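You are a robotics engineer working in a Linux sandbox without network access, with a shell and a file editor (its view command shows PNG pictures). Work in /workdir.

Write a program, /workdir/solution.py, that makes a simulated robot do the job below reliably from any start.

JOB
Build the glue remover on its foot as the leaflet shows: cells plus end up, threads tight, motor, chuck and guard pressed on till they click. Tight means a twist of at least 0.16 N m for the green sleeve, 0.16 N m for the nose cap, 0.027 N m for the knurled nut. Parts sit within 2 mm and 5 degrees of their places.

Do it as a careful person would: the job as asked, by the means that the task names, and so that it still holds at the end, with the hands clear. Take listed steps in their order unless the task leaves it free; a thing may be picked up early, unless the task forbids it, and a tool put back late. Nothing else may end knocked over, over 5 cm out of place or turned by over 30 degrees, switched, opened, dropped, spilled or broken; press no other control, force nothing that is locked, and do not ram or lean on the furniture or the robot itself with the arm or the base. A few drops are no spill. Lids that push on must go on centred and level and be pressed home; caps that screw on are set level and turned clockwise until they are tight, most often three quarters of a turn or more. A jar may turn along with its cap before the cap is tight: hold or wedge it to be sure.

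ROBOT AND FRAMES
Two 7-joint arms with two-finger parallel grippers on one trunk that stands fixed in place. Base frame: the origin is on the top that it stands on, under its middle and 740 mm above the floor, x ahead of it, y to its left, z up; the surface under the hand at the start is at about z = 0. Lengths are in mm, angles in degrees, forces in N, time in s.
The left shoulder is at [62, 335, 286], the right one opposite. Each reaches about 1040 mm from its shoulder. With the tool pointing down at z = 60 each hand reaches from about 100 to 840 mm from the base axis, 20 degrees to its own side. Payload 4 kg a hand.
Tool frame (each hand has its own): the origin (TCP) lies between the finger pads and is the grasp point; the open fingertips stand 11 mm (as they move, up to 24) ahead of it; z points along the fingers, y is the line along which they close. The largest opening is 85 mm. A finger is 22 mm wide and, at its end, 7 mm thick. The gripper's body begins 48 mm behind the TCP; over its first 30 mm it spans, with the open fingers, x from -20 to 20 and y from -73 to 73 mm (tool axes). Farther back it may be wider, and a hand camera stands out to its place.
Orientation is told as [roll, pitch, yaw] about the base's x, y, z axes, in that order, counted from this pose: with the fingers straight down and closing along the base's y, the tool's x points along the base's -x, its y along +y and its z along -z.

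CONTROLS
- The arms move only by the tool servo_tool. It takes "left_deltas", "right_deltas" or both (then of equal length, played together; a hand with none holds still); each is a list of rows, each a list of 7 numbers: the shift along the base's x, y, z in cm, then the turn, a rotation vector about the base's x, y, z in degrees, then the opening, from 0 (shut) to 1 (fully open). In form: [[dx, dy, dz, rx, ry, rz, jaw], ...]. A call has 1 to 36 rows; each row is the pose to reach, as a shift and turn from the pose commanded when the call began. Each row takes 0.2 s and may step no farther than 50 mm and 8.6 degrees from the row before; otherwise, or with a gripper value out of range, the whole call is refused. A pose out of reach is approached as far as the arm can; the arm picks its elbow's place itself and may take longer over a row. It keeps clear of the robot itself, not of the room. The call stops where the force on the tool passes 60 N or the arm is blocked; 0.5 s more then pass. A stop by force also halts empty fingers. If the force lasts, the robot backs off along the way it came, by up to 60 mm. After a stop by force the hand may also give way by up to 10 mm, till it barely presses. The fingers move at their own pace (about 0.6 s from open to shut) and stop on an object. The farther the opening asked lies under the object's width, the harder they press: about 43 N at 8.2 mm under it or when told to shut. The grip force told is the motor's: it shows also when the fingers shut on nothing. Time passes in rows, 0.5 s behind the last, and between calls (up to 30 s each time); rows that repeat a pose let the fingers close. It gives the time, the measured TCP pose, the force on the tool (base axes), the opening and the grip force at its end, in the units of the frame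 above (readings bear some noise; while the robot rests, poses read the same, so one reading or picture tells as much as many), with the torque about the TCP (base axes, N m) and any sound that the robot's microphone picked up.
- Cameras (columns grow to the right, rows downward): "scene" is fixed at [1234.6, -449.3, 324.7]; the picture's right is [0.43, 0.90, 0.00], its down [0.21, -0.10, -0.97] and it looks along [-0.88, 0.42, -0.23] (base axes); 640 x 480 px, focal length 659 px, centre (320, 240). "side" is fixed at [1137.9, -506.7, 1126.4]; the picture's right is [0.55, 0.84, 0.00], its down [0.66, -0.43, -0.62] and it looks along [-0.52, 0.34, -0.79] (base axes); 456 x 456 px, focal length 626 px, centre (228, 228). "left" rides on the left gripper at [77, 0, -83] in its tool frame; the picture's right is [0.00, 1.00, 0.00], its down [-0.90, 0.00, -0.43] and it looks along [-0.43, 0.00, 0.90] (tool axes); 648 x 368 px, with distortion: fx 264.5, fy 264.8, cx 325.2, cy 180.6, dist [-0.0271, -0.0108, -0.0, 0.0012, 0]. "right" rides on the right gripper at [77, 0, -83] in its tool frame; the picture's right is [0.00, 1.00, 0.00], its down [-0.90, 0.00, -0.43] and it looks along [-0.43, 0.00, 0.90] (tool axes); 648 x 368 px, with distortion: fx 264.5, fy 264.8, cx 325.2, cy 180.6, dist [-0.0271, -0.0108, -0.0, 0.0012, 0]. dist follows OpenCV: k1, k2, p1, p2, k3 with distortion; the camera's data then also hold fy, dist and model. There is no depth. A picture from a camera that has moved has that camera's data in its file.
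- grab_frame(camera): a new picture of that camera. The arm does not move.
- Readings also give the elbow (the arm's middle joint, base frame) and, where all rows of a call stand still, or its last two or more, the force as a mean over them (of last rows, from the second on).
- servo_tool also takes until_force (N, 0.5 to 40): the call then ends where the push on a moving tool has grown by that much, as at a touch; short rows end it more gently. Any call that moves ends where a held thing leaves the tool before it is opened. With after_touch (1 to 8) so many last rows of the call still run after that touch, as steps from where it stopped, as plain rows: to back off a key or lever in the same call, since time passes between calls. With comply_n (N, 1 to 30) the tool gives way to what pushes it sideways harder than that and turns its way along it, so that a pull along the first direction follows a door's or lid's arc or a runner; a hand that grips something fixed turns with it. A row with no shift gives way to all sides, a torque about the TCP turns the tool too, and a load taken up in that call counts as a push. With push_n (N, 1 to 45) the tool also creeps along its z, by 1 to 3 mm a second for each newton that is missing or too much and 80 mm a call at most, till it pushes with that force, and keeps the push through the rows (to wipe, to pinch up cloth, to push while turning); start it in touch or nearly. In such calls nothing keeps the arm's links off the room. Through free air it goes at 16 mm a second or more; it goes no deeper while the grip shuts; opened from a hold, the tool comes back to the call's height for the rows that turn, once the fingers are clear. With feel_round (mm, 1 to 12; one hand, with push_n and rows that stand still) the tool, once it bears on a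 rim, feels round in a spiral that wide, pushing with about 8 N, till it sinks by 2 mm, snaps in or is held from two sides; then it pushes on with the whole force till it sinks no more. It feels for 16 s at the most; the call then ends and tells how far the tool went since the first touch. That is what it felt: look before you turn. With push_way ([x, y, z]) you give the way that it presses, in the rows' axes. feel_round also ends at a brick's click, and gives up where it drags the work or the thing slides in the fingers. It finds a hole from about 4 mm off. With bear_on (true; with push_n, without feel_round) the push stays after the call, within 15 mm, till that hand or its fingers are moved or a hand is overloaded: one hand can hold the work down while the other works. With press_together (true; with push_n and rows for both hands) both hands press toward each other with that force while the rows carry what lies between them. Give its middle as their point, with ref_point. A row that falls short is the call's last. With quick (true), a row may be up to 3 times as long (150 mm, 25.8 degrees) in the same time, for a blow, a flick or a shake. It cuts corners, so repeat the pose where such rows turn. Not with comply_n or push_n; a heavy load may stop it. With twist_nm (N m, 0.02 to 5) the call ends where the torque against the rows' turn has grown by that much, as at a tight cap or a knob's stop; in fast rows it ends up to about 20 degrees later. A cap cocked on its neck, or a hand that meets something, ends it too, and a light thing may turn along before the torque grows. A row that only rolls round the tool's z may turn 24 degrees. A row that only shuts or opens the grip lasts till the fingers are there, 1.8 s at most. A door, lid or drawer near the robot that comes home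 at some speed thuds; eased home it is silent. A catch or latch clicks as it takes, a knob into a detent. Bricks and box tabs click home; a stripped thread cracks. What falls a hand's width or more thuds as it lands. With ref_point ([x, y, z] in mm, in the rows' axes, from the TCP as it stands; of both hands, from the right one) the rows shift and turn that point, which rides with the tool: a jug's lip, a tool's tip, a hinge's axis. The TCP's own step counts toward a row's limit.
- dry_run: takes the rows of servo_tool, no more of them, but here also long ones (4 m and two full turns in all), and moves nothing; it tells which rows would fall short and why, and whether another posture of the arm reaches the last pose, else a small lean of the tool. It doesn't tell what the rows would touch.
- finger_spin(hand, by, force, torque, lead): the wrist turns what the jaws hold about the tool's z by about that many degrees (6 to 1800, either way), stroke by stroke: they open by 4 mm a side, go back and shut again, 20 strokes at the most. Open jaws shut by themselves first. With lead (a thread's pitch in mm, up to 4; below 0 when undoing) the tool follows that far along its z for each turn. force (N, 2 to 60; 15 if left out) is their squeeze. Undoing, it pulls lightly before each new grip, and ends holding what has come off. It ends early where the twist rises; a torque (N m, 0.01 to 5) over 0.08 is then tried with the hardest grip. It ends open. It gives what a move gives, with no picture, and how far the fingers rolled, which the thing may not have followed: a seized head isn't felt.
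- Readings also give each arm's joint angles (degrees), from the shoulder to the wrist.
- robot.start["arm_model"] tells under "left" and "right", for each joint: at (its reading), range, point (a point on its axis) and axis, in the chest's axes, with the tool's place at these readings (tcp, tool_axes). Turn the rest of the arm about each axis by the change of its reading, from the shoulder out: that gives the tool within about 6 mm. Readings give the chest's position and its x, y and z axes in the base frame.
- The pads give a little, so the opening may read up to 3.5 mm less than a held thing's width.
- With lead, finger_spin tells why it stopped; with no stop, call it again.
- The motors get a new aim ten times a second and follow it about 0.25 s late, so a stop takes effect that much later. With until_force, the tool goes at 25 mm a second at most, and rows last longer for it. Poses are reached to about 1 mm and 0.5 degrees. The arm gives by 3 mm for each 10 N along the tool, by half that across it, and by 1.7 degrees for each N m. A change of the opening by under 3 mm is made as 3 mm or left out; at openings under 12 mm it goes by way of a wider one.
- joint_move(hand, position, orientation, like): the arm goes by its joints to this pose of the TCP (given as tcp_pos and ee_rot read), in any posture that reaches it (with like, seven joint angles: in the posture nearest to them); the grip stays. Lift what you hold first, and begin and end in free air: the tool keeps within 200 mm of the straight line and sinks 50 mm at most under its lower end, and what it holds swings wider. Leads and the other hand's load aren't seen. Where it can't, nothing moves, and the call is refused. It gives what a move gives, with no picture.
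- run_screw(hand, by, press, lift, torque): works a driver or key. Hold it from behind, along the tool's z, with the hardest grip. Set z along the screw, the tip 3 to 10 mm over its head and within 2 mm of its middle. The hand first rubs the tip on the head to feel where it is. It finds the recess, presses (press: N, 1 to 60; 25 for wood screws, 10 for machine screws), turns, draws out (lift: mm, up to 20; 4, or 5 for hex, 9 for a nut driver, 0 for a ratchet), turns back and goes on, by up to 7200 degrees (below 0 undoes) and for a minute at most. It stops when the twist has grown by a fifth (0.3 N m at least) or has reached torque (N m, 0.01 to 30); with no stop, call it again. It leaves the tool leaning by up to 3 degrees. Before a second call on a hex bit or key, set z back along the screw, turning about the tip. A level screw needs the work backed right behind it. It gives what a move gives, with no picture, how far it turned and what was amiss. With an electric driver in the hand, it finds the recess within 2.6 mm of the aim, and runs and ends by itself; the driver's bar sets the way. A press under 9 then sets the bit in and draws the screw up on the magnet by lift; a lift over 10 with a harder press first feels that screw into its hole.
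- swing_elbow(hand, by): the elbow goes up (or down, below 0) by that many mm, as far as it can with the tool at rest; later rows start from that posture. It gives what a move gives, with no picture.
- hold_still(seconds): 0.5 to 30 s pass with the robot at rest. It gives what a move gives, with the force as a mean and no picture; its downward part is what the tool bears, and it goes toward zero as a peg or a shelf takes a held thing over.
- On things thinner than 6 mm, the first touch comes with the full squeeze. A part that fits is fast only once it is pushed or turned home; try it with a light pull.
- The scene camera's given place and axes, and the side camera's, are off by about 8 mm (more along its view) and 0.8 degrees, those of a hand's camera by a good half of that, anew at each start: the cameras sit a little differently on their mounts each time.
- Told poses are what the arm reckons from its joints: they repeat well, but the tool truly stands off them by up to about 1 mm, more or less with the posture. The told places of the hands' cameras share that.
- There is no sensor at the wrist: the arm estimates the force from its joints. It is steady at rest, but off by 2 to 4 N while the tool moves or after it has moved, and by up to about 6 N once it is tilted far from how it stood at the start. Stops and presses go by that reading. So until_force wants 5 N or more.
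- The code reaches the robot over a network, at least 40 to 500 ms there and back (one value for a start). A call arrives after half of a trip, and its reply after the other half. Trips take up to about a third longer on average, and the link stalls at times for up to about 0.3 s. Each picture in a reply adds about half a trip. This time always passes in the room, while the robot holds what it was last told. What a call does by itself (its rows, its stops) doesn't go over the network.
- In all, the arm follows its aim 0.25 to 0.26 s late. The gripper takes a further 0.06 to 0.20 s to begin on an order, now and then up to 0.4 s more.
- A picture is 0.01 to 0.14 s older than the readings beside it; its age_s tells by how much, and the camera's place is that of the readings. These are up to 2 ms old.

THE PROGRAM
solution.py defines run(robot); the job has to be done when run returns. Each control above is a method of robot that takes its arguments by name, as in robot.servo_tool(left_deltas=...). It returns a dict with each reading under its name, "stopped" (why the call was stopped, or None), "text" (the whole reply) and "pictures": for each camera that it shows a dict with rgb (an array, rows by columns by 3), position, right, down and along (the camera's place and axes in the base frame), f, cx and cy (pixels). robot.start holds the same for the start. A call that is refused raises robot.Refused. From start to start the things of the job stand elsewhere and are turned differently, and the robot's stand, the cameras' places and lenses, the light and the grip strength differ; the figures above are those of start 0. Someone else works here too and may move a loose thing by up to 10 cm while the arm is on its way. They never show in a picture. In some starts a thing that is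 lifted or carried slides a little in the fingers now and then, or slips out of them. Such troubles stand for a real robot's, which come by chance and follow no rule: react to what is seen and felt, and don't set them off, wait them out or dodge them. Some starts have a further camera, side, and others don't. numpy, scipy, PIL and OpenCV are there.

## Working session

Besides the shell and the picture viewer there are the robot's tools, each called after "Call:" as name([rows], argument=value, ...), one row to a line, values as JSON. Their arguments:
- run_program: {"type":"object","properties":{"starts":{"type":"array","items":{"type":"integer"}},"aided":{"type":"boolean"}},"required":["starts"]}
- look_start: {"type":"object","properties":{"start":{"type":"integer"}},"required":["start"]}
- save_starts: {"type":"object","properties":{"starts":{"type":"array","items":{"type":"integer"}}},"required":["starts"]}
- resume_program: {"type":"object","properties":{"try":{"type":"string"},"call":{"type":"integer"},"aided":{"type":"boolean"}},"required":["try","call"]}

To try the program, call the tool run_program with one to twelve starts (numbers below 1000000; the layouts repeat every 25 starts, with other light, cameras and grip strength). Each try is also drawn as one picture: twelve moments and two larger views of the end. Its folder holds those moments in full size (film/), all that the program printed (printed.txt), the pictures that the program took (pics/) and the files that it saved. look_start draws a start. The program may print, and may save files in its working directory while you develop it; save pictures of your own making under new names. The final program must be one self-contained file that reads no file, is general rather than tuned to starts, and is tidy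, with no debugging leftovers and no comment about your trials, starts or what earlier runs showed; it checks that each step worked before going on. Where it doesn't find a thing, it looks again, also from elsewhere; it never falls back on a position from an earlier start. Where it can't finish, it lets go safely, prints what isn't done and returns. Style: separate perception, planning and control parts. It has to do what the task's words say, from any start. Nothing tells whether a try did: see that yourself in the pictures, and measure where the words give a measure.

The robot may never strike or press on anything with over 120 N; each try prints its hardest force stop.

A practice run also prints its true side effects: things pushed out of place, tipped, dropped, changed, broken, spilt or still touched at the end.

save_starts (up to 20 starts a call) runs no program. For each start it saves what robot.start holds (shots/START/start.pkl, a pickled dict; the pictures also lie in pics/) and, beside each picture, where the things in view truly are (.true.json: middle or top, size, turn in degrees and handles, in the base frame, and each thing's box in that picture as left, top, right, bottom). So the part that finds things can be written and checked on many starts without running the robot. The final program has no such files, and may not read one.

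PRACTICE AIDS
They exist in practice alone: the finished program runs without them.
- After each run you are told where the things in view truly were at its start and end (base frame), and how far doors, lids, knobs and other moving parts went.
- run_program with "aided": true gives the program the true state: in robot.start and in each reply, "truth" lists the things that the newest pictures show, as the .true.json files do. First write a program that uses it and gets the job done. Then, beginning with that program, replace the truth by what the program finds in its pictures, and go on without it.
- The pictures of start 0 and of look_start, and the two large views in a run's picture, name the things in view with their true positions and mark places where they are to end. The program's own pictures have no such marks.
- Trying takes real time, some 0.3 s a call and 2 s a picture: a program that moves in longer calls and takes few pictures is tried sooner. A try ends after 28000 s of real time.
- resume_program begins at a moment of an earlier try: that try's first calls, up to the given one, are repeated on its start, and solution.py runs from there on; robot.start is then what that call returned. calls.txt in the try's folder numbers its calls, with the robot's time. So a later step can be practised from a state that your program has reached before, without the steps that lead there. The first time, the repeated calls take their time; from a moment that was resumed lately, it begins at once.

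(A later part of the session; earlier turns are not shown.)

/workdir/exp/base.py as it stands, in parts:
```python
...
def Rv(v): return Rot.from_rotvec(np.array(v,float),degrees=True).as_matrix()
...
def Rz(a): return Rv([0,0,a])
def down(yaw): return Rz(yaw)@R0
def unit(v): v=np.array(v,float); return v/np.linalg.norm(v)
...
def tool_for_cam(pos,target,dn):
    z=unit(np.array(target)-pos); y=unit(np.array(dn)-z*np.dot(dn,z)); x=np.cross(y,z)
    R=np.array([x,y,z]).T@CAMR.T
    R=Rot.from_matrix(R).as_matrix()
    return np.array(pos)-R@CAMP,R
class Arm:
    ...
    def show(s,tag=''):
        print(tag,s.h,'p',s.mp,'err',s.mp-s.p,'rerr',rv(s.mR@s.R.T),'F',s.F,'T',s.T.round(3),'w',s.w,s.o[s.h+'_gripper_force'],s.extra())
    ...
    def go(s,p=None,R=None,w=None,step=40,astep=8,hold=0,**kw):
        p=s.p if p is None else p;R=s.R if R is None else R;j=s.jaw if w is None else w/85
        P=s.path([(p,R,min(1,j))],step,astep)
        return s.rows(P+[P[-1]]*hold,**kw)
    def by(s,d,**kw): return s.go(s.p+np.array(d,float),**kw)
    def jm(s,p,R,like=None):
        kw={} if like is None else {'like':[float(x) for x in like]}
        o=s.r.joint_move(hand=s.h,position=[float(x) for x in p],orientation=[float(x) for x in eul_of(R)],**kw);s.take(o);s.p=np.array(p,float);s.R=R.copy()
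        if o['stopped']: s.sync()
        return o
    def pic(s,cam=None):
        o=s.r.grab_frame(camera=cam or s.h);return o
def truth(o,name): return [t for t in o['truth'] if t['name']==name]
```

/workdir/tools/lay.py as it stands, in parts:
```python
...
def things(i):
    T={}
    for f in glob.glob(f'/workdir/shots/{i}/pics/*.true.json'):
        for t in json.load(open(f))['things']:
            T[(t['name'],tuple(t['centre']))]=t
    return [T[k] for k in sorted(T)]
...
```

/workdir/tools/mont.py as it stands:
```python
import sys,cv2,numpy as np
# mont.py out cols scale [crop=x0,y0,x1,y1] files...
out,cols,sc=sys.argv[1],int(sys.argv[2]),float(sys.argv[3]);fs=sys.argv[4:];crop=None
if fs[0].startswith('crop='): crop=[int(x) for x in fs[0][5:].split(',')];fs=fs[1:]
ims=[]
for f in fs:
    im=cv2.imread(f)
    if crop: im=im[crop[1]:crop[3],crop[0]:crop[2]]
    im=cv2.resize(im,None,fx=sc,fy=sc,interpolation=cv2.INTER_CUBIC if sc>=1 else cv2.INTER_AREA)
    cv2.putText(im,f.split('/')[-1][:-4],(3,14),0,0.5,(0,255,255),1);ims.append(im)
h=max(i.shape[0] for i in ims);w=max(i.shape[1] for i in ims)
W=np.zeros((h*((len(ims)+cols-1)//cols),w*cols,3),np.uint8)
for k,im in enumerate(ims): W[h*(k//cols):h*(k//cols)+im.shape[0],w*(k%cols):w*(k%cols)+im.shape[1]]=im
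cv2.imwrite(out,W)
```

View /workdir/v/a.png

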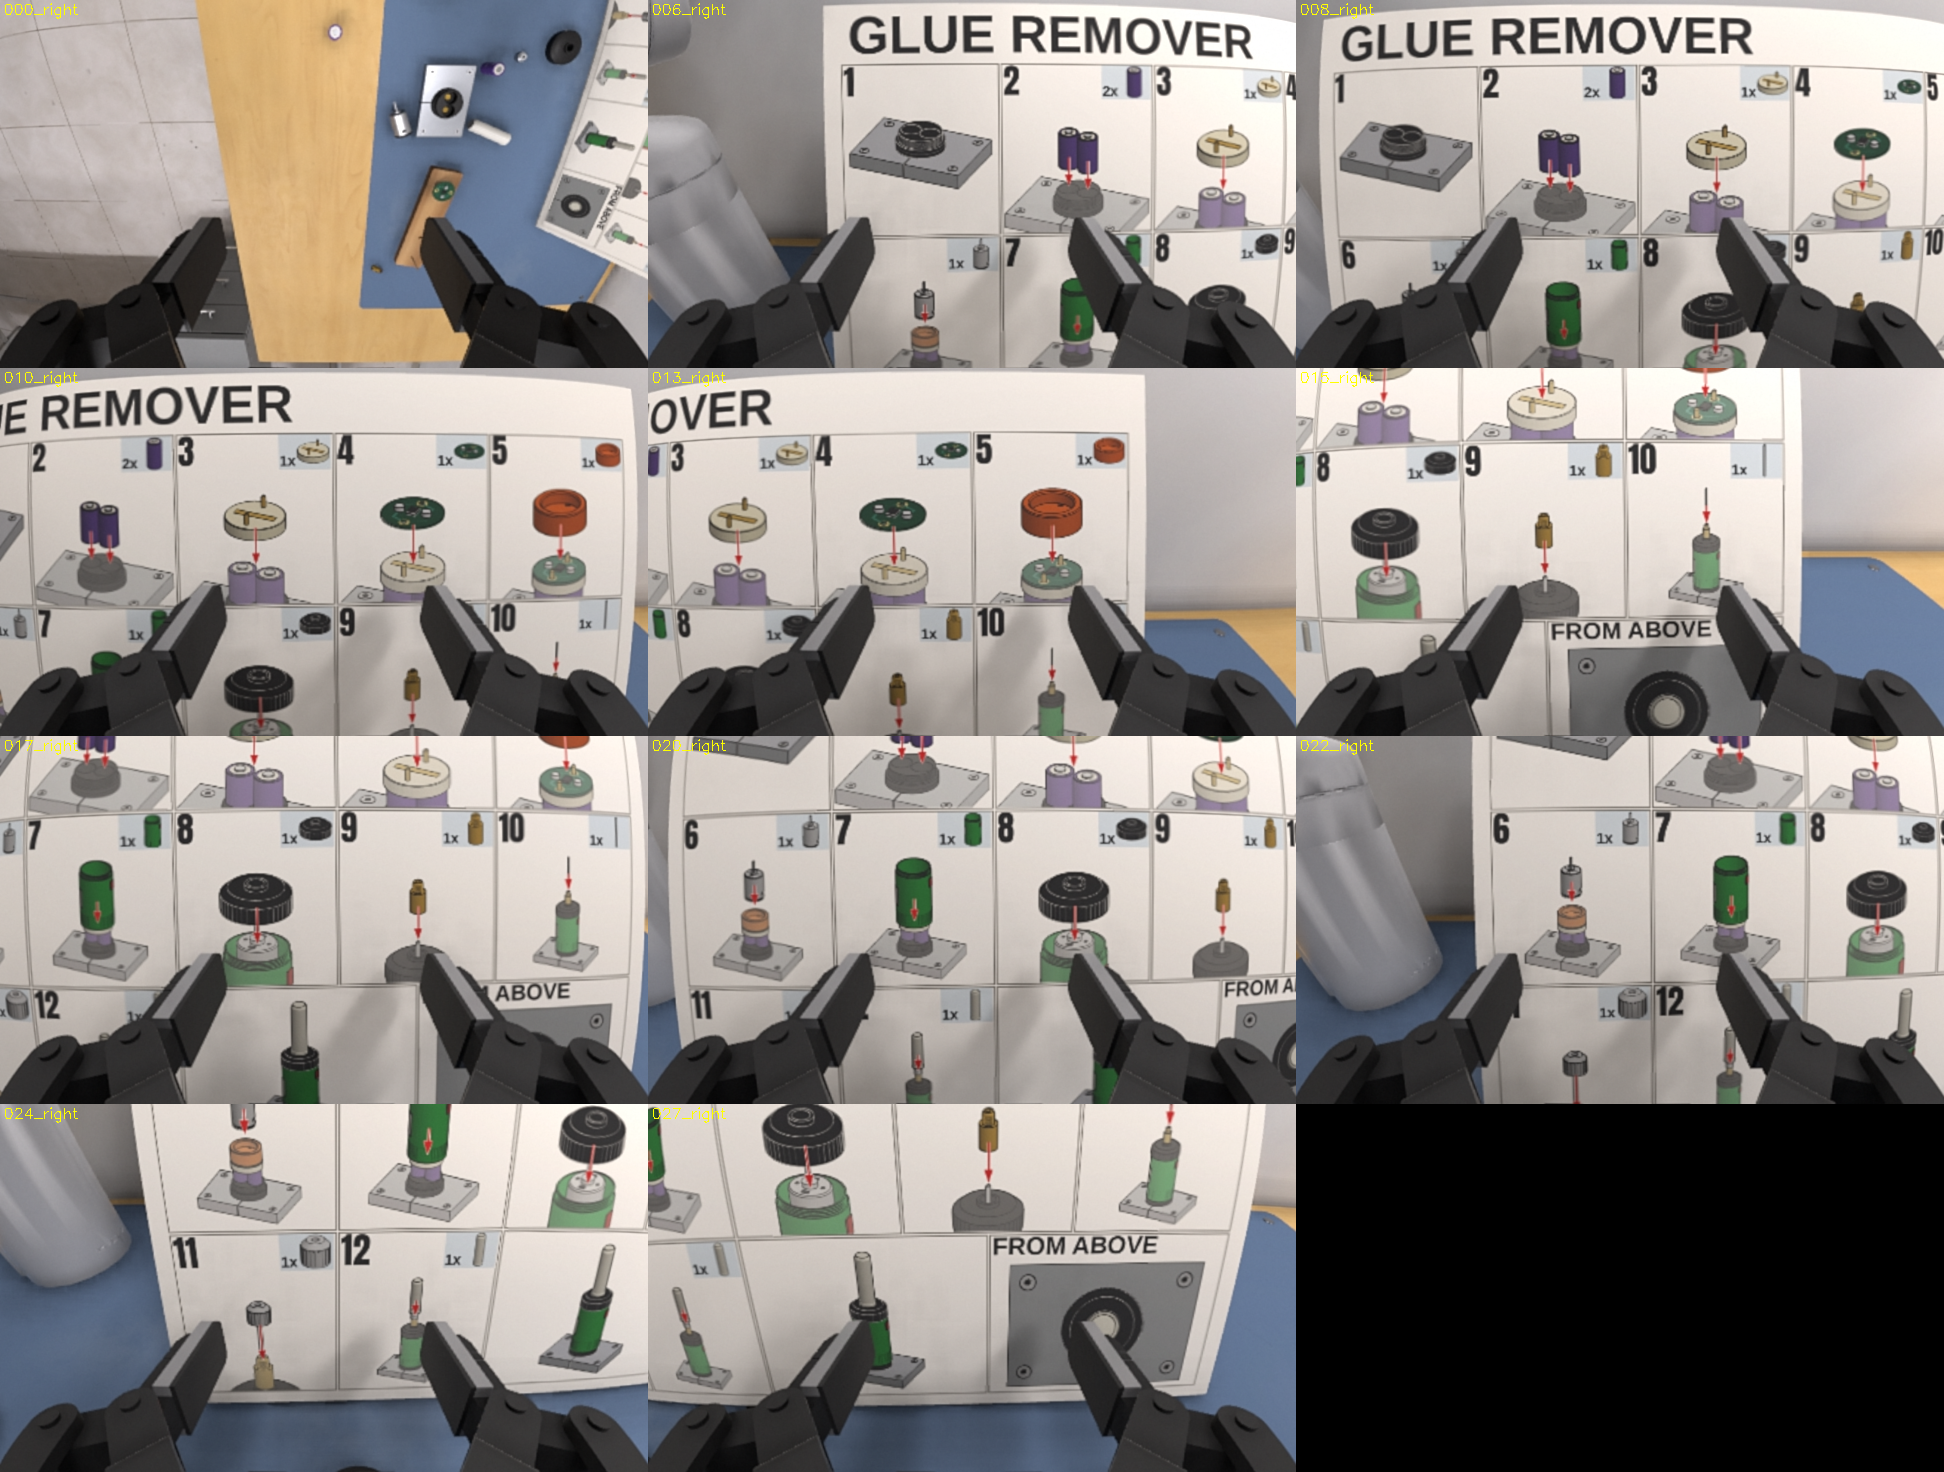

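```bash
cd /workdir; cat > exp/e2.py <<'E'
def run(robot):
    L=Arm(robot,'left');A=Arm(robot,'right')
    L.go([250,330,450])
    T=[('foot',[425,-33,25],45),('cell',[306,-209,25],40),('cup',[152,-142,10],25),('sleeve',[218,-68,23],65),('motor',[424,-105,14],50),('nut',[332,71,8],52),('cap',[317,134,12],52),('guard',[446,48,10],48),('board',[549,-14,27],45),('rod',[706,-43,35],45),('chuck',[749,-109,6],40)]
    for n,c,z in T:
        for yaw in (0,70):
            R=down(yaw);p=np.array([c[0],c[1],z])+Rz(yaw)@[35,0,0]
            if n in('cap',) and yaw==0: R=down(110);p=np.array([c[0],c[1],z])
            if n in('cap',) and yaw==70: p=np.array([c[0],c[1],z])
            A.go([p[0],p[1],110],R);A.go(p,hold=1);A.pic();print(n,A.mp,A.q,A.o['stopped'])
            A.go([p[0],p[1],110])
    A.go([400,-250,300])
    L.go([150,100,350],down(0))
    for yaw in (-90,-150):
        R=down(yaw);p=np.array([88,158,25])+Rz(yaw)@[30,0,0]
        L.go([p[0],p[1],150],R);L.go(p,hold=1);L.pic();L.show();L.by([0,0,100])
E
cat exp/base.py exp/e2.py > solution.py
```

```text
(no output)
```

Call:
run_program(starts=[0], aided=true)

```text
start 0: the program ran to its end; ended at 135 s after 99 calls; force stops 0; side effects: none; picture: runs/004_start0/film.png
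truly, at the start (base frame, mm): purple cell middle [349.0, 24.0, 18.0], turned -151.0 degrees; purple cell middle [306.0, -209.0, 18.0], turned 15.0 degrees; contact bridge middle [88.0, 158.0, 8.0], turned 36.0 degrees; round board middle [549.0, -14.0, 27.0], turned -11.0 degrees; motor cup middle [152.0, -142.0, 8.0], turned -91.0 degrees; steel rod middle [706.0, -43.0, 28.0], turned -11.0 degrees; silver motor middle [424.0, -105.0, 14.0], turned -158.0 degrees; green sleeve middle [218.0, -68.0, 23.0], turned -100.0 degrees; nose cap middle [317.0, 134.0, 10.0], turned -33.0 degrees; brass chuck middle [749.0, -109.0, 6.0], turned 58.0 degrees; knurled nut middle [332.0, 71.0, 6.0], turned 109.0 degrees; rod guard middle [446.0, 48.0, 10.0], turned -21.0 degrees; leaflet middle [426.0, 291.0, 133.0], turned 2.0 degrees; parts block middle [623.0, -28.0, 13.0], turned -11.0 degrees
truly, at the end (base frame, mm): purple cell middle [349.0, 24.0, 18.0], turned -151.0 degrees; purple cell middle [306.0, -209.0, 18.0], turned 15.0 degrees; contact bridge middle [88.0, 158.0, 8.0], turned 36.0 degrees; round board middle [549.0, -14.0, 27.0], turned -11.0 degrees; motor cup middle [152.0, -142.0, 8.0], turned -91.0 degrees; steel rod middle [706.0, -43.0, 28.0], turned -11.0 degrees; silver motor middle [424.0, -105.0, 14.0], turned -158.0 degrees; green sleeve middle [220.0, -64.0, 23.0], turned -176.0 degrees; nose cap middle [317.0, 134.0, 10.0], turned -33.0 degrees; brass chuck middle [749.0, -109.0, 6.0], turned 58.0 degrees; knurled nut middle [332.0, 71.0, 6.0], turned 109.0 degrees; rod guard middle [446.0, 48.0, 10.0], turned -21.0 degrees; leaflet middle [426.0, 291.0, 133.0], turned 2.0 degrees; parts block middle [623.0, -28.0, 13.0], turned -11.0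 degrees
oot [459.8 -33.2  45.3] [ 10.3  53.3 -45.2  93.9  45.6  52.7 107.1] None
foot [436.4   0.2  45.2] [  9.2  60.8 -59.7  92.9  58.1  62.3 164.1] None
cell [ 340.9 -209.    39.8] [ -7.4  38.4 -42.2 131.3  55.9  30.3 100.2] None
cell [ 317.8 -176.4   40.1] [-10.9  48.3 -61.1 131.9  68.6  44.4 149.2] None
cup [ 187.2 -140.9   25.6] [  8.5  72.3 -85.8 144.7  82.3  73.1  28.6] None
cup [ 163.4 -108.9   25.2] [ 18.1  83.9 -95.4 142.4  82.   88.3  89.3] None
sleeve [252.5 -67.9  64.7] [  5.7  72.4 -91.2 126.3  74.9  80.5  49.1] None
sleeve [229.8 -35.2  64.7] [ 13.9  81.5 -98.8 123.6  78.   92.4 111.9] None
motor [ 458.5 -104.8   49.5] [-10.5  82.3 -92.4 101.7  82.1  91.   88.8] None
motor [436.1 -72.   49.6] [ -5.3  87.  -97.9 102.1  85.3  96.9 152.5] None
nut [367.   70.6  51.8] [ 15.7  80.4 -89.   91.7  80.4  88.7  72.8] None
nut [343.6 103.4  51.9] [ 21.2  84.5 -94.   88.8  84.4  94.  139.5] None
cap [318.4 132.8  51.8] [ 26.8  87.9 -98.6  85.9  88.2  98.7 175.2] None
cap [318.2 132.3  51.4] [ 26.3  83.6 -92.3  86.1  83.8  93.  135.7] None
guard [482.4  46.3  48.6] [ 10.3  82.1 -88.5  77.3  81.7  90.4  91. ] None
guard [459.3  79.3  47.7] [ 14.9  84.8 -92.5  76.   85.3  93.7 157.2] None
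board [585.2 -15.2  44.7] [  4.4  83.8 -89.2  65.1  84.   92.  108.7] None
board [562.2  17.4  44.7] [  8.4  88.6 -98.6  65.7  92.3  98.4 174. ] None
rod [722.4 -38.2  44.7] [ 17.4  85.9 -92.8  17.   91.5  94.5 151.1] None
rod [713.5 -27.8  44.6] [ 17.   87.1 -99.7  21.   98.1  95.9 170.9] None
chuck [740.3 -72.9  39. ] [ 14.6  86.9 -96.9  16.8  96.   94.3 146.5] None
chuck [727.6 -59.3  38.7] [ 12.4  87.7 -99.6  24.9  97.6  94.7 171. ] None
 left p [123.  166.4 126.9] err [ 35.   38.4 101.9] rerr [ 0.02  0.2  -0.1 ] F [ 0.5 -0.6  0.1] T [ 0.03  0.08 -0.03] w 85.0 0.1 clock: 125.4 | left hand out of reach, approached as far as the arm can: row 9 (row 9: joint 4 at its end (1 is at the shoulder); short by 37.0 mm and 0.0 degrees) | left joints allow a turn about the tool's z of: [150.0, -280.0] | hardest press of base, trunk or arm so far: 127 N | stops so far: 2
 left p [ 62.5 142.9 118.4] err [ 0.48 -0.1  93.4 ] rerr [-0.04 -0.14  0.2 ] F [-0.3 -1.7 -1.8] T [0.35 0.04 0.  ] w 85.0 0.1 clock: 133.5 | left hand out of reach, approached as far as the arm can: row 2 (row 2: joint 4 at its end (1 is at the shoulder); short by 30.0 mm and 0.0 degrees) | left joints allow a turn about the tool's z of: [30.0, -360.0] | hardest press of base, trunk or arm so far: 127 N | stops so far: 3
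```

```bash
cd /workdir; cat runs/004_start0/calls.txt | awk 'NF>4' | head; ls runs/004_start0/film; python3 tools/mont.py v/a.png 4 1.9 crop=195,70,455,290 $(ls runs/004_start0/pics/*right.png | tail -n +2 | head -12); python3 tools/mont.py v/b.png 4 1.9 crop=195,70,455,290 $(ls runs/004_start0/pics/*right.png | tail -n +14) $(ls runs/004_start0/pics/*left.png | tail -n +2)
```

```text
00_0s.png
01_11s.png
02_21s.png
03_33s.png
04_44s.png
05_55s.png
06_74s.png
07_87s.png
08_97s.png
09_109s.png
10_125s.png
11_135s.png
```

View /workdir/v/a.png

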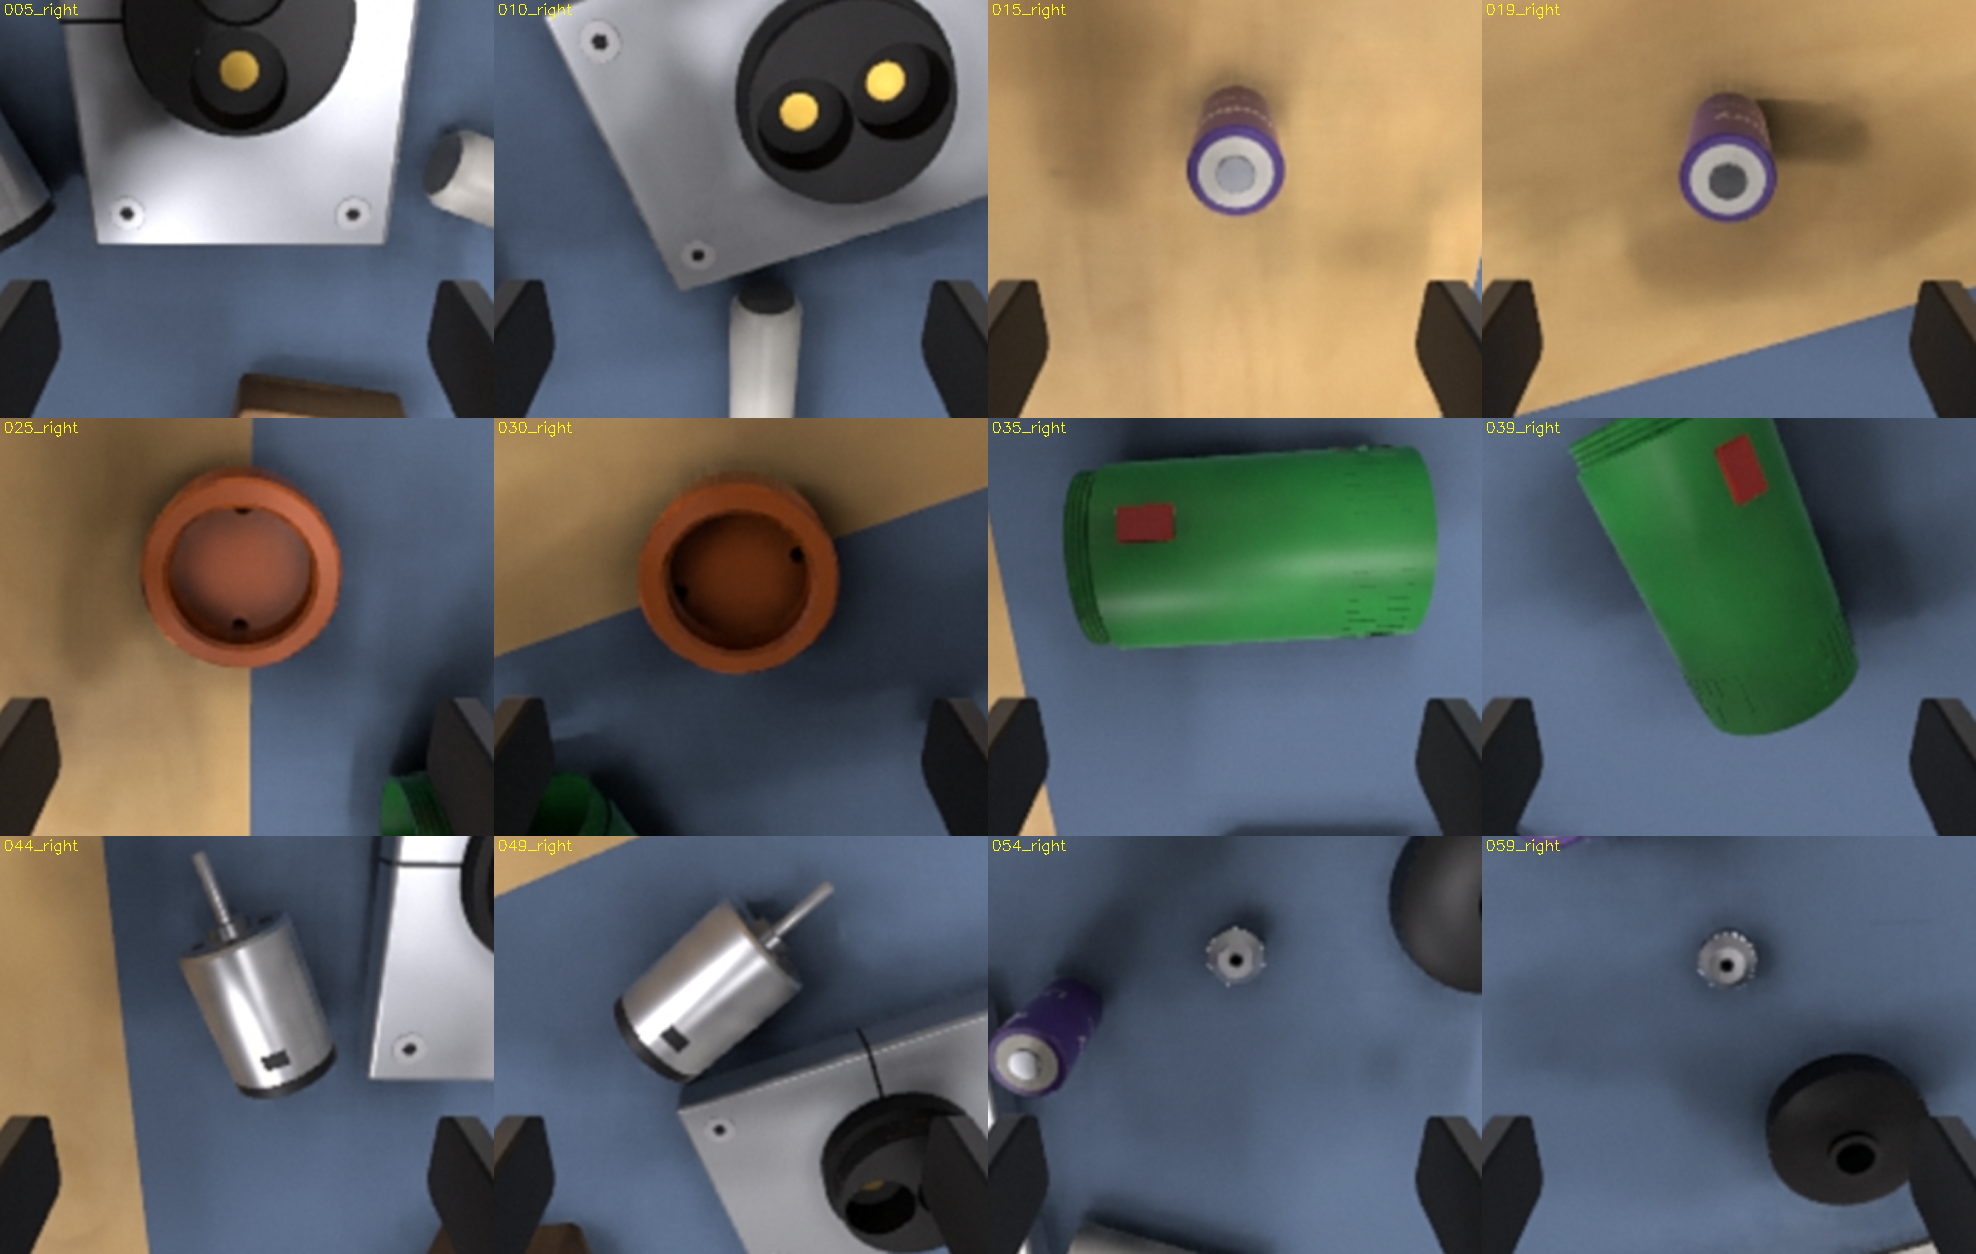

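View /workdir/v/b.png

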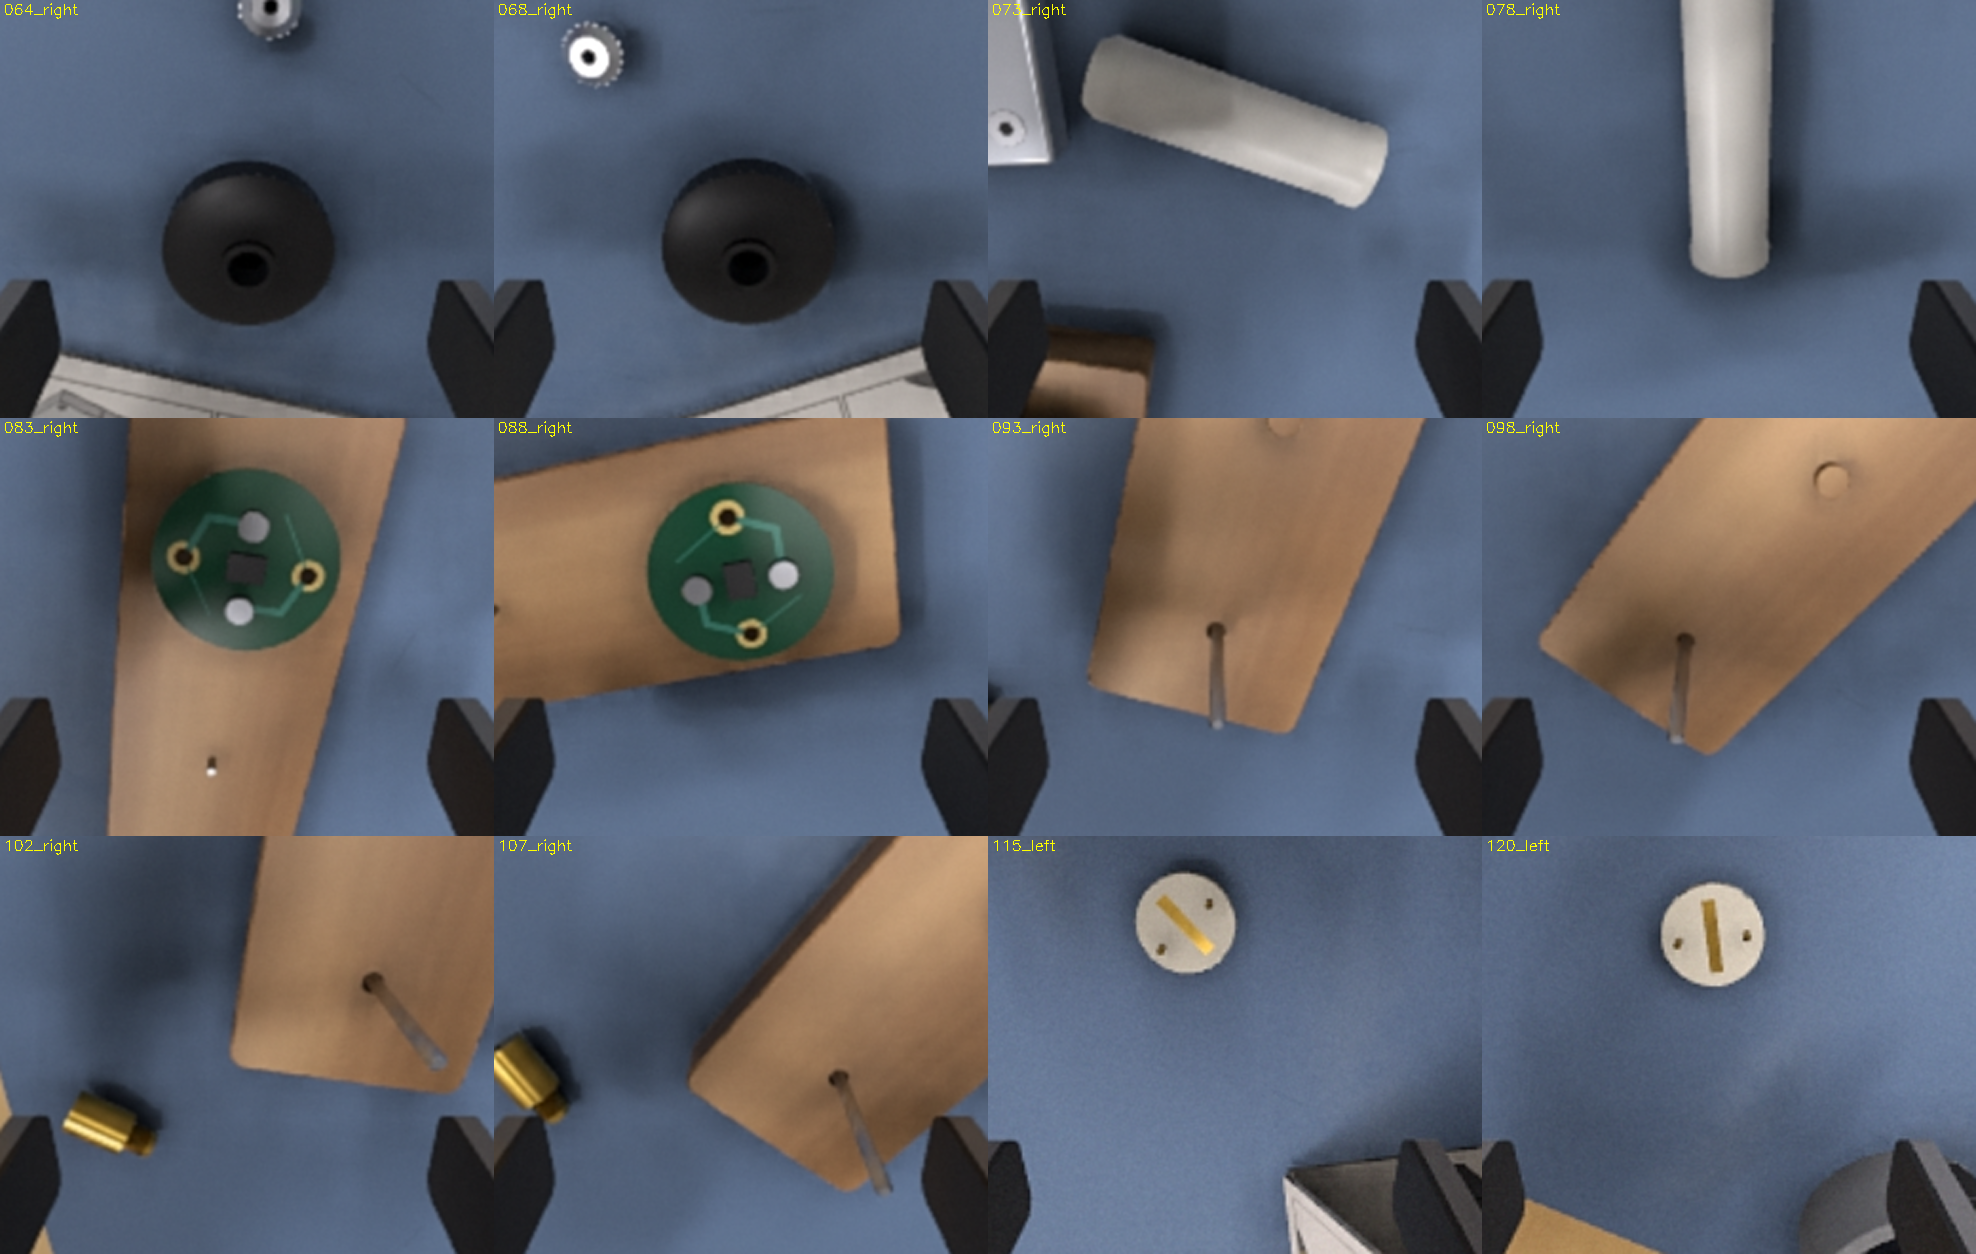

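View /workdir/runs/004_start0/film.png

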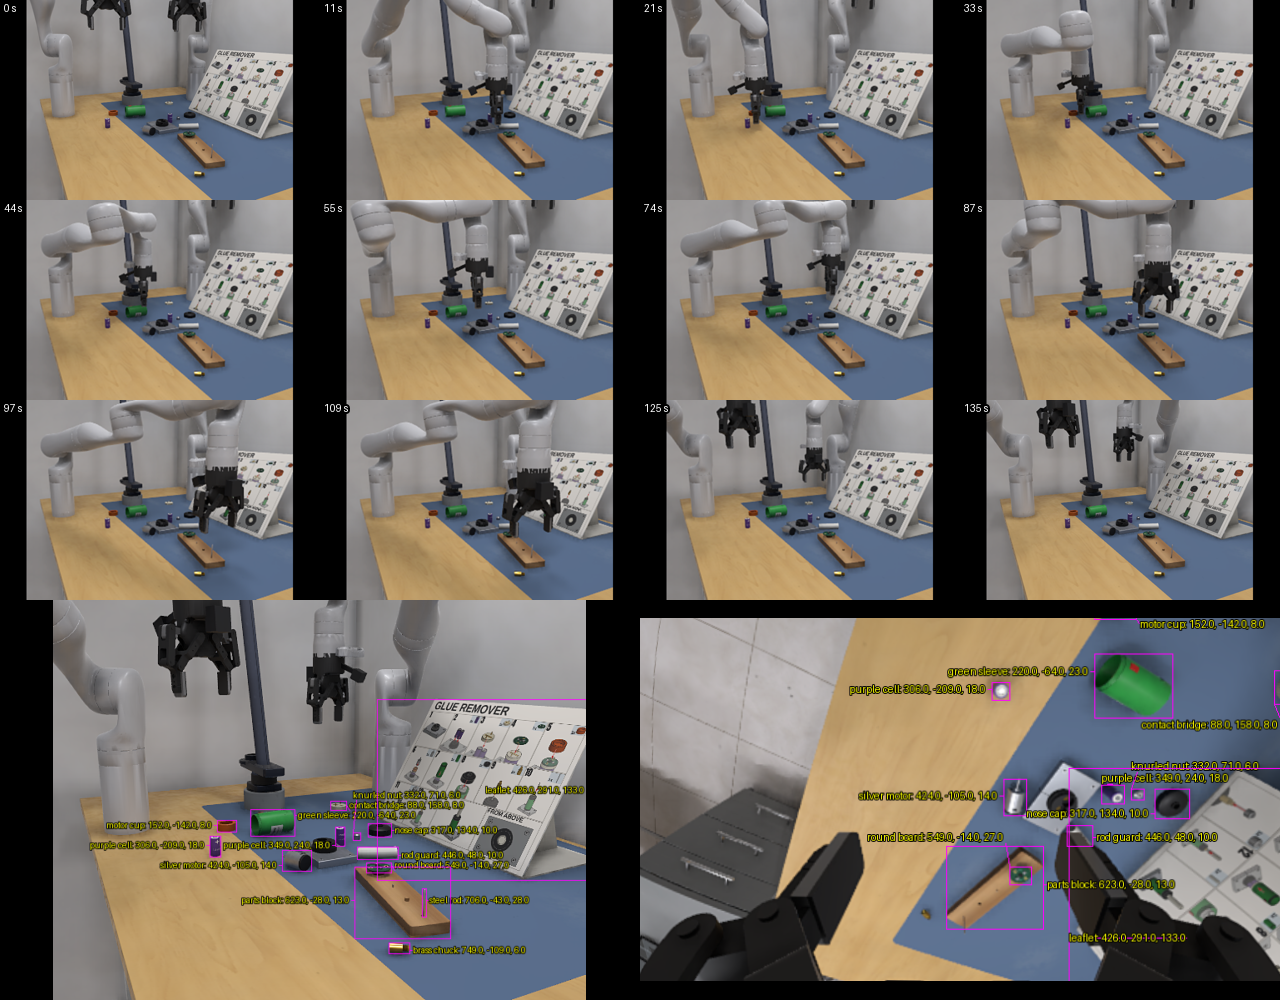

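```bash
cd /workdir
cat > exp/log.py <<'E'
class Logged:
    def __init__(s,robot):
        s._r=robot;s.start=robot.start;s.Refused=robot.Refused;s._n=0
        s._f=open('log.pkl','wb');s._dump('start',{},robot.start,0)
    def _dump(s,name,kw,o,dt):
        import pickle
        o=dict(o);o['pictures']={c:{**p,'rgb':cv2.imencode('.png',p['rgb'])[1]} for c,p in o.get('pictures',{}).items()}
        pickle.dump((s._n,name,kw,o,dt),s._f);s._f.flush()
    def __getattr__(s,name):
        fn=getattr(s._r,name)
        def call(**kw):
            import time
            t=time.time();o=fn(**kw);s._n+=1;s._dump(name,kw,o,time.time()-t);return o
        return call
E
cat > tools/rl.py <<'E'
import pickle,cv2,glob,numpy as np
np.set_printoptions(precision=2,suppress=True,linewidth=170)
def rundir(n): return sorted(glob.glob(f'/workdir/runs/{int(n):03d}_*'))[0]
def load(n,pics=True):
    out=[]
    with open(rundir(n)+'/log.pkl','rb') as f:
        while True:
            try: e=pickle.load(f)
            except Exception: break
            if pics:
                for p in e[3].get('pictures',{}).values(): p['rgb']=cv2.imdecode(p['rgb'],1)
            out.append(e)
    return out
E
cat > exp/kin.py <<'E'
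def turn_batch(axis,deg):
    K=np.array([[0,-axis[2],axis[1]],[axis[2],0,-axis[0]],[-axis[1],axis[0],0]]);a=np.radians(deg)[:,None,None]
    return np.eye(3)+np.sin(a)*K+(1-np.cos(a))*(K@K)
class Kin:
    def __init__(s,start,h):
        m=start['arm_model'][h];C=np.array(start['chest axes']).T;c=np.array(start['chest position'])
        s.at=np.array(m['at']);s.lo,s.hi=np.array(m['range']).T
        s.pt=np.array(m['point'])@C.T+c;s.ax=np.array([unit(a) for a in np.array(m['axis'])@C.T])
        s.tcp=C@m['tcp']+c;s.Rt=C@np.array(m['tool_axes']).T
    def fk(s,q):
        q=np.atleast_2d(q);n=len(q);R=np.tile(np.eye(3),(n,1,1));t=np.zeros((n,3));P=[];A=[]
        for j in range(7):
            p=R@s.pt[j]+t;P.append(p);A.append(R@s.ax[j])
            R=R@turn_batch(s.ax[j],q[:,j]-s.at[j]);t=p-R@s.pt[j]
        return R@s.tcp+t,R@s.Rt,np.stack(P,1),np.stack(A,1)
    def ik(s,p,R,q,it=60):
        q=np.atleast_2d(q).astype(float).copy()
        for _ in range(it):
            t,Q,P,A=s.fk(q)
            e=np.hstack([(p-t)/300,Rot.from_matrix(R@Q.transpose(0,2,1)).as_rotvec()])
            J=np.concatenate([np.cross(A,t[:,None]-P)/300,A],2).transpose(0,2,1)
            d=(J.transpose(0,2,1)@np.linalg.solve(J@J.transpose(0,2,1)+1e-3*np.eye(6),e[...,None]))[...,0]
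            d*=np.minimum(1,.4/np.abs(d).max(1,keepdims=True).clip(1e-9))
            q=np.clip(q+np.degrees(d),s.lo,s.hi)
        return q,np.linalg.norm(e,axis=1)*300
E
cat > exp/e3.py <<'E'
def run(robot):
    robot=Logged(robot)
    L=Arm(robot,'left');A=Arm(robot,'right');K=Kin(robot.start,'right');KL=Kin(robot.start,'left')
    L.go([250,330,450])
    c=np.array([410,-33,0.])
    q,e=K.ik(c+[0,0,250],down(-90),[20,30,-20,100,0,50,0]);print(q,e)
    A.jm(c+[0,0,250],down(-90),q[0]);A.show('jm');print(A.q)
    A.go(c+[0,0,70],hold=1)
    for yaw in(-90,-180,-225,-135,-45,0,45):
        A.go(R=down(yaw),astep=20,hold=1);A.pic()
    A.go(R=down(-90),astep=20)
    for d in([40,40,70],[-40,40,70],[0,50,160],[0,40,55]):
        A.go(c+d,hold=1);A.pic()
    for ax in([30,0,0],[-30,0,0],[0,25,0],[0,-25,0],[50,0,0]):
        A.go(c+[0,0,75],Rv(ax)@down(-90),hold=1);A.pic()
    A.go(c+[0,0,120],down(-90));A.show('settle')
    for k in range(2): A.go();A.show('still')
    for d in([.3,0,0],[.3,0,0],[.3,0,0],[-.3,0,0],[-.3,0,0],[0,.3,0],[0,.3,0],[0,-.3,0],[0,0,-10],[0,0,-1],[0,0,-1]):
        A.by(d);A.show(str(d))
    for w in(60,40,20,5,0):
        A.go(w=w,hold=1);A.pic();print(w,A.w)
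    # hand seen by the scene camera and the other hand
    for yaw,w in((-25,85),(65,85),(-25,20)):
        A.go([760,-230,130],down(yaw),w=w,hold=2);A.show();A.pic('scene')
    A.go([450,-300,350],down(-90),w=85)
    for pos,tg in(([450,-300,450],[0,0,450]),([450,-100,600],[0,0,700])):
        p,R=tool_for_cam(np.array(pos,float),tg,[0,0,-1])
        try: A.jm(p,R);A.show();print(A.q);A.pic()
        except robot.Refused as e: print('refused',e)
    A.pic('side')
E
cat exp/base.py exp/log.py exp/kin.py exp/e3.py > solution.py
```

```text
(no output)
```

Call:
run_program(starts=[0], aided=true)

```text
start 0: the program ran to its end; ended at 79 s after 70 calls; force stops 0; side effects: none; picture: runs/005_start0/film.png
truly, at the start (base frame, mm): purple cell middle [349.0, 24.0, 18.0], turned -151.0 degrees; purple cell middle [306.0, -209.0, 18.0], turned 15.0 degrees; contact bridge middle [88.0, 158.0, 8.0], turned 36.0 degrees; round board middle [549.0, -14.0, 27.0], turned -11.0 degrees; motor cup middle [152.0, -142.0, 8.0], turned -91.0 degrees; steel rod middle [706.0, -43.0, 28.0], turned -11.0 degrees; silver motor middle [424.0, -105.0, 14.0], turned -158.0 degrees; green sleeve middle [218.0, -68.0, 23.0], turned -100.0 degrees; nose cap middle [317.0, 134.0, 10.0], turned -33.0 degrees; brass chuck middle [749.0, -109.0, 6.0], turned 58.0 degrees; knurled nut middle [332.0, 71.0, 6.0], turned 109.0 degrees; rod guard middle [446.0, 48.0, 10.0], turned -21.0 degrees; leaflet middle [426.0, 291.0, 133.0], turned 2.0 degrees; parts block middle [623.0, -28.0, 13.0], turned -11.0 degrees
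truly, at the end (base frame, mm): purple cell middle [349.0, 24.0, 18.0], turned -151.0 degrees; purple cell middle [306.0, -209.0, 18.0], turned 15.0 degrees; contact bridge middle [88.0, 158.0, 8.0], turned 36.0 degrees; round board middle [549.0, -14.0, 27.0], turned -11.0 degrees; motor cup middle [152.0, -142.0, 8.0], turned -91.0 degrees; steel rod middle [706.0, -43.0, 28.0], turned -11.0 degrees; silver motor middle [424.0, -105.0, 14.0], turned -158.0 degrees; green sleeve middle [218.0, -68.0, 23.0], turned -100.0 degrees; nose cap middle [317.0, 134.0, 10.0], turned -33.0 degrees; brass chuck middle [749.0, -109.0, 6.0], turned 58.0 degrees; knurled nut middle [332.0, 71.0, 6.0], turned 109.0 degrees; rod guard middle [510.0, 56.0, 10.0], turned -22.0 degrees; leaflet middle [426.0, 291.0, 133.0], turned 2.0 degrees
-0.1 ] w 85.0 0.1 clock: 51.6 | right joints allow a turn about the tool's z of: [280.0, -180.0]
[-0.3, 0, 0] right p [409.9 -32.6 120.1] err [-0.4  0.4  0.1] rerr [-0.2 -0.1  0. ] F [ 0.6 -0.2 -0.2] T [ 0.19  0.11 -0.1 ] w 85.0 0.0 clock: 52.5 | right joints allow a turn about the tool's z of: [280.0, -180.0]
[0, 0.3, 0] right p [410.  -32.6 120.2] err [-0.3  0.1  0.2] rerr [-0.2 -0.1  0. ] F [ 0.7 -0.2 -0.3] T [ 0.2   0.12 -0.1 ] w 85.0 0.0 clock: 53.3 | right joints allow a turn about the tool's z of: [280.0, -180.0]
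[0, 0.3, 0] right p [410.  -32.7 120.1] err [-0.3 -0.3  0.1] rerr [-0.2 -0.1  0. ] F [ 0.8 -0.2 -0.2] T [ 0.19  0.13 -0.11] w 85.0 0.0 clock: 54.2 | right joints allow a turn about the tool's z of: [280.0, -180.0]
[0, -0.3, 0] right p [410.  -32.7 120.2] err [-0.3  0.   0.2] rerr [-0.2 -0.1  0. ] F [ 0.7 -0.3 -0.3] T [ 0.2   0.12 -0.11] w 85.0 0.1 clock: 55.0 | right joints allow a turn about the tool's z of: [280.0, -180.0]
[0, 0, -10] right p [410.  -32.2 109.5] err [-0.3  0.5 -0.5] rerr [-0.2  0.  -0. ] F [ 1.2 -0.8 -1.3] T [ 0.03  0.34 -0.08] w 85.0 0.0 clock: 55.9 | right joints allow a turn about the tool's z of: [280.0, -180.0]
[0, 0, -1] right p [410.1 -32.6 108.6] err [-0.2  0.1 -0.4] rerr [-0.2 -0.1  0. ] F [ 1.   0.4 -0.3] T [-0.09  0.32 -0.04] w 85.0 0.2 clock: 56.7 | right joints allow a turn about the tool's z of: [280.0, -180.0]
[0, 0, -1] right p [410.  -32.7 107.6] err [-0.3  0.  -0.4] rerr [-0.2 -0.1  0. ] F [ 0.4 -0.6 -1.2] T [ 0.01  0.17 -0.08] w 85.0 0.0 clock: 57.5 | right joints allow a turn about the tool's z of: [280.0, -180.0]
60 60.1
40 40.2
20 20.3
5 4.3
0 0.0
 right p [ 759.8 -229.9  129.8] err [-0.2  0.1 -0.2] rerr [-0.22 -0.01 -0.1 ] F [-1.2 -1.8  0. ] T [ 0.23 -0.45 -0.15] w 85.0 0.0 clock: 69.0 | right joints allow a turn about the tool's z of: [320.0, -30.0]
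 right p [ 760.  -230.2  129.5] err [ 0.  -0.2 -0.5] rerr [ -0.08  -0.07 -50.9 ] F [ 0.2 -1.2 -0.4] T [ 0.48  0.   -0.07] w 85.0 0.1 clock: 71.4 | right hand out of reach, approached as far as the arm can: row 6 (row 6: joint 7 at its end (1 is at the shoulder); short by 0.0 mm and 6.0 degrees) | right joints allow a turn about the tool's z of: [350.0, 0.0]
 right p [ 760.2 -230.1  129.6] err [ 0.2 -0.1 -0.4] rerr [ -0.21   0.09 -50.7 ] F [ 0.5 -1.5  0.8] T [ 0.33  0.12 -0.05] w 19.5 0.1 clock: 75.1 | right joints allow a turn about the tool's z of: [260.0, -90.0]
refused it found no way there; nothing moved
refused it found no way there; nothing moved
```

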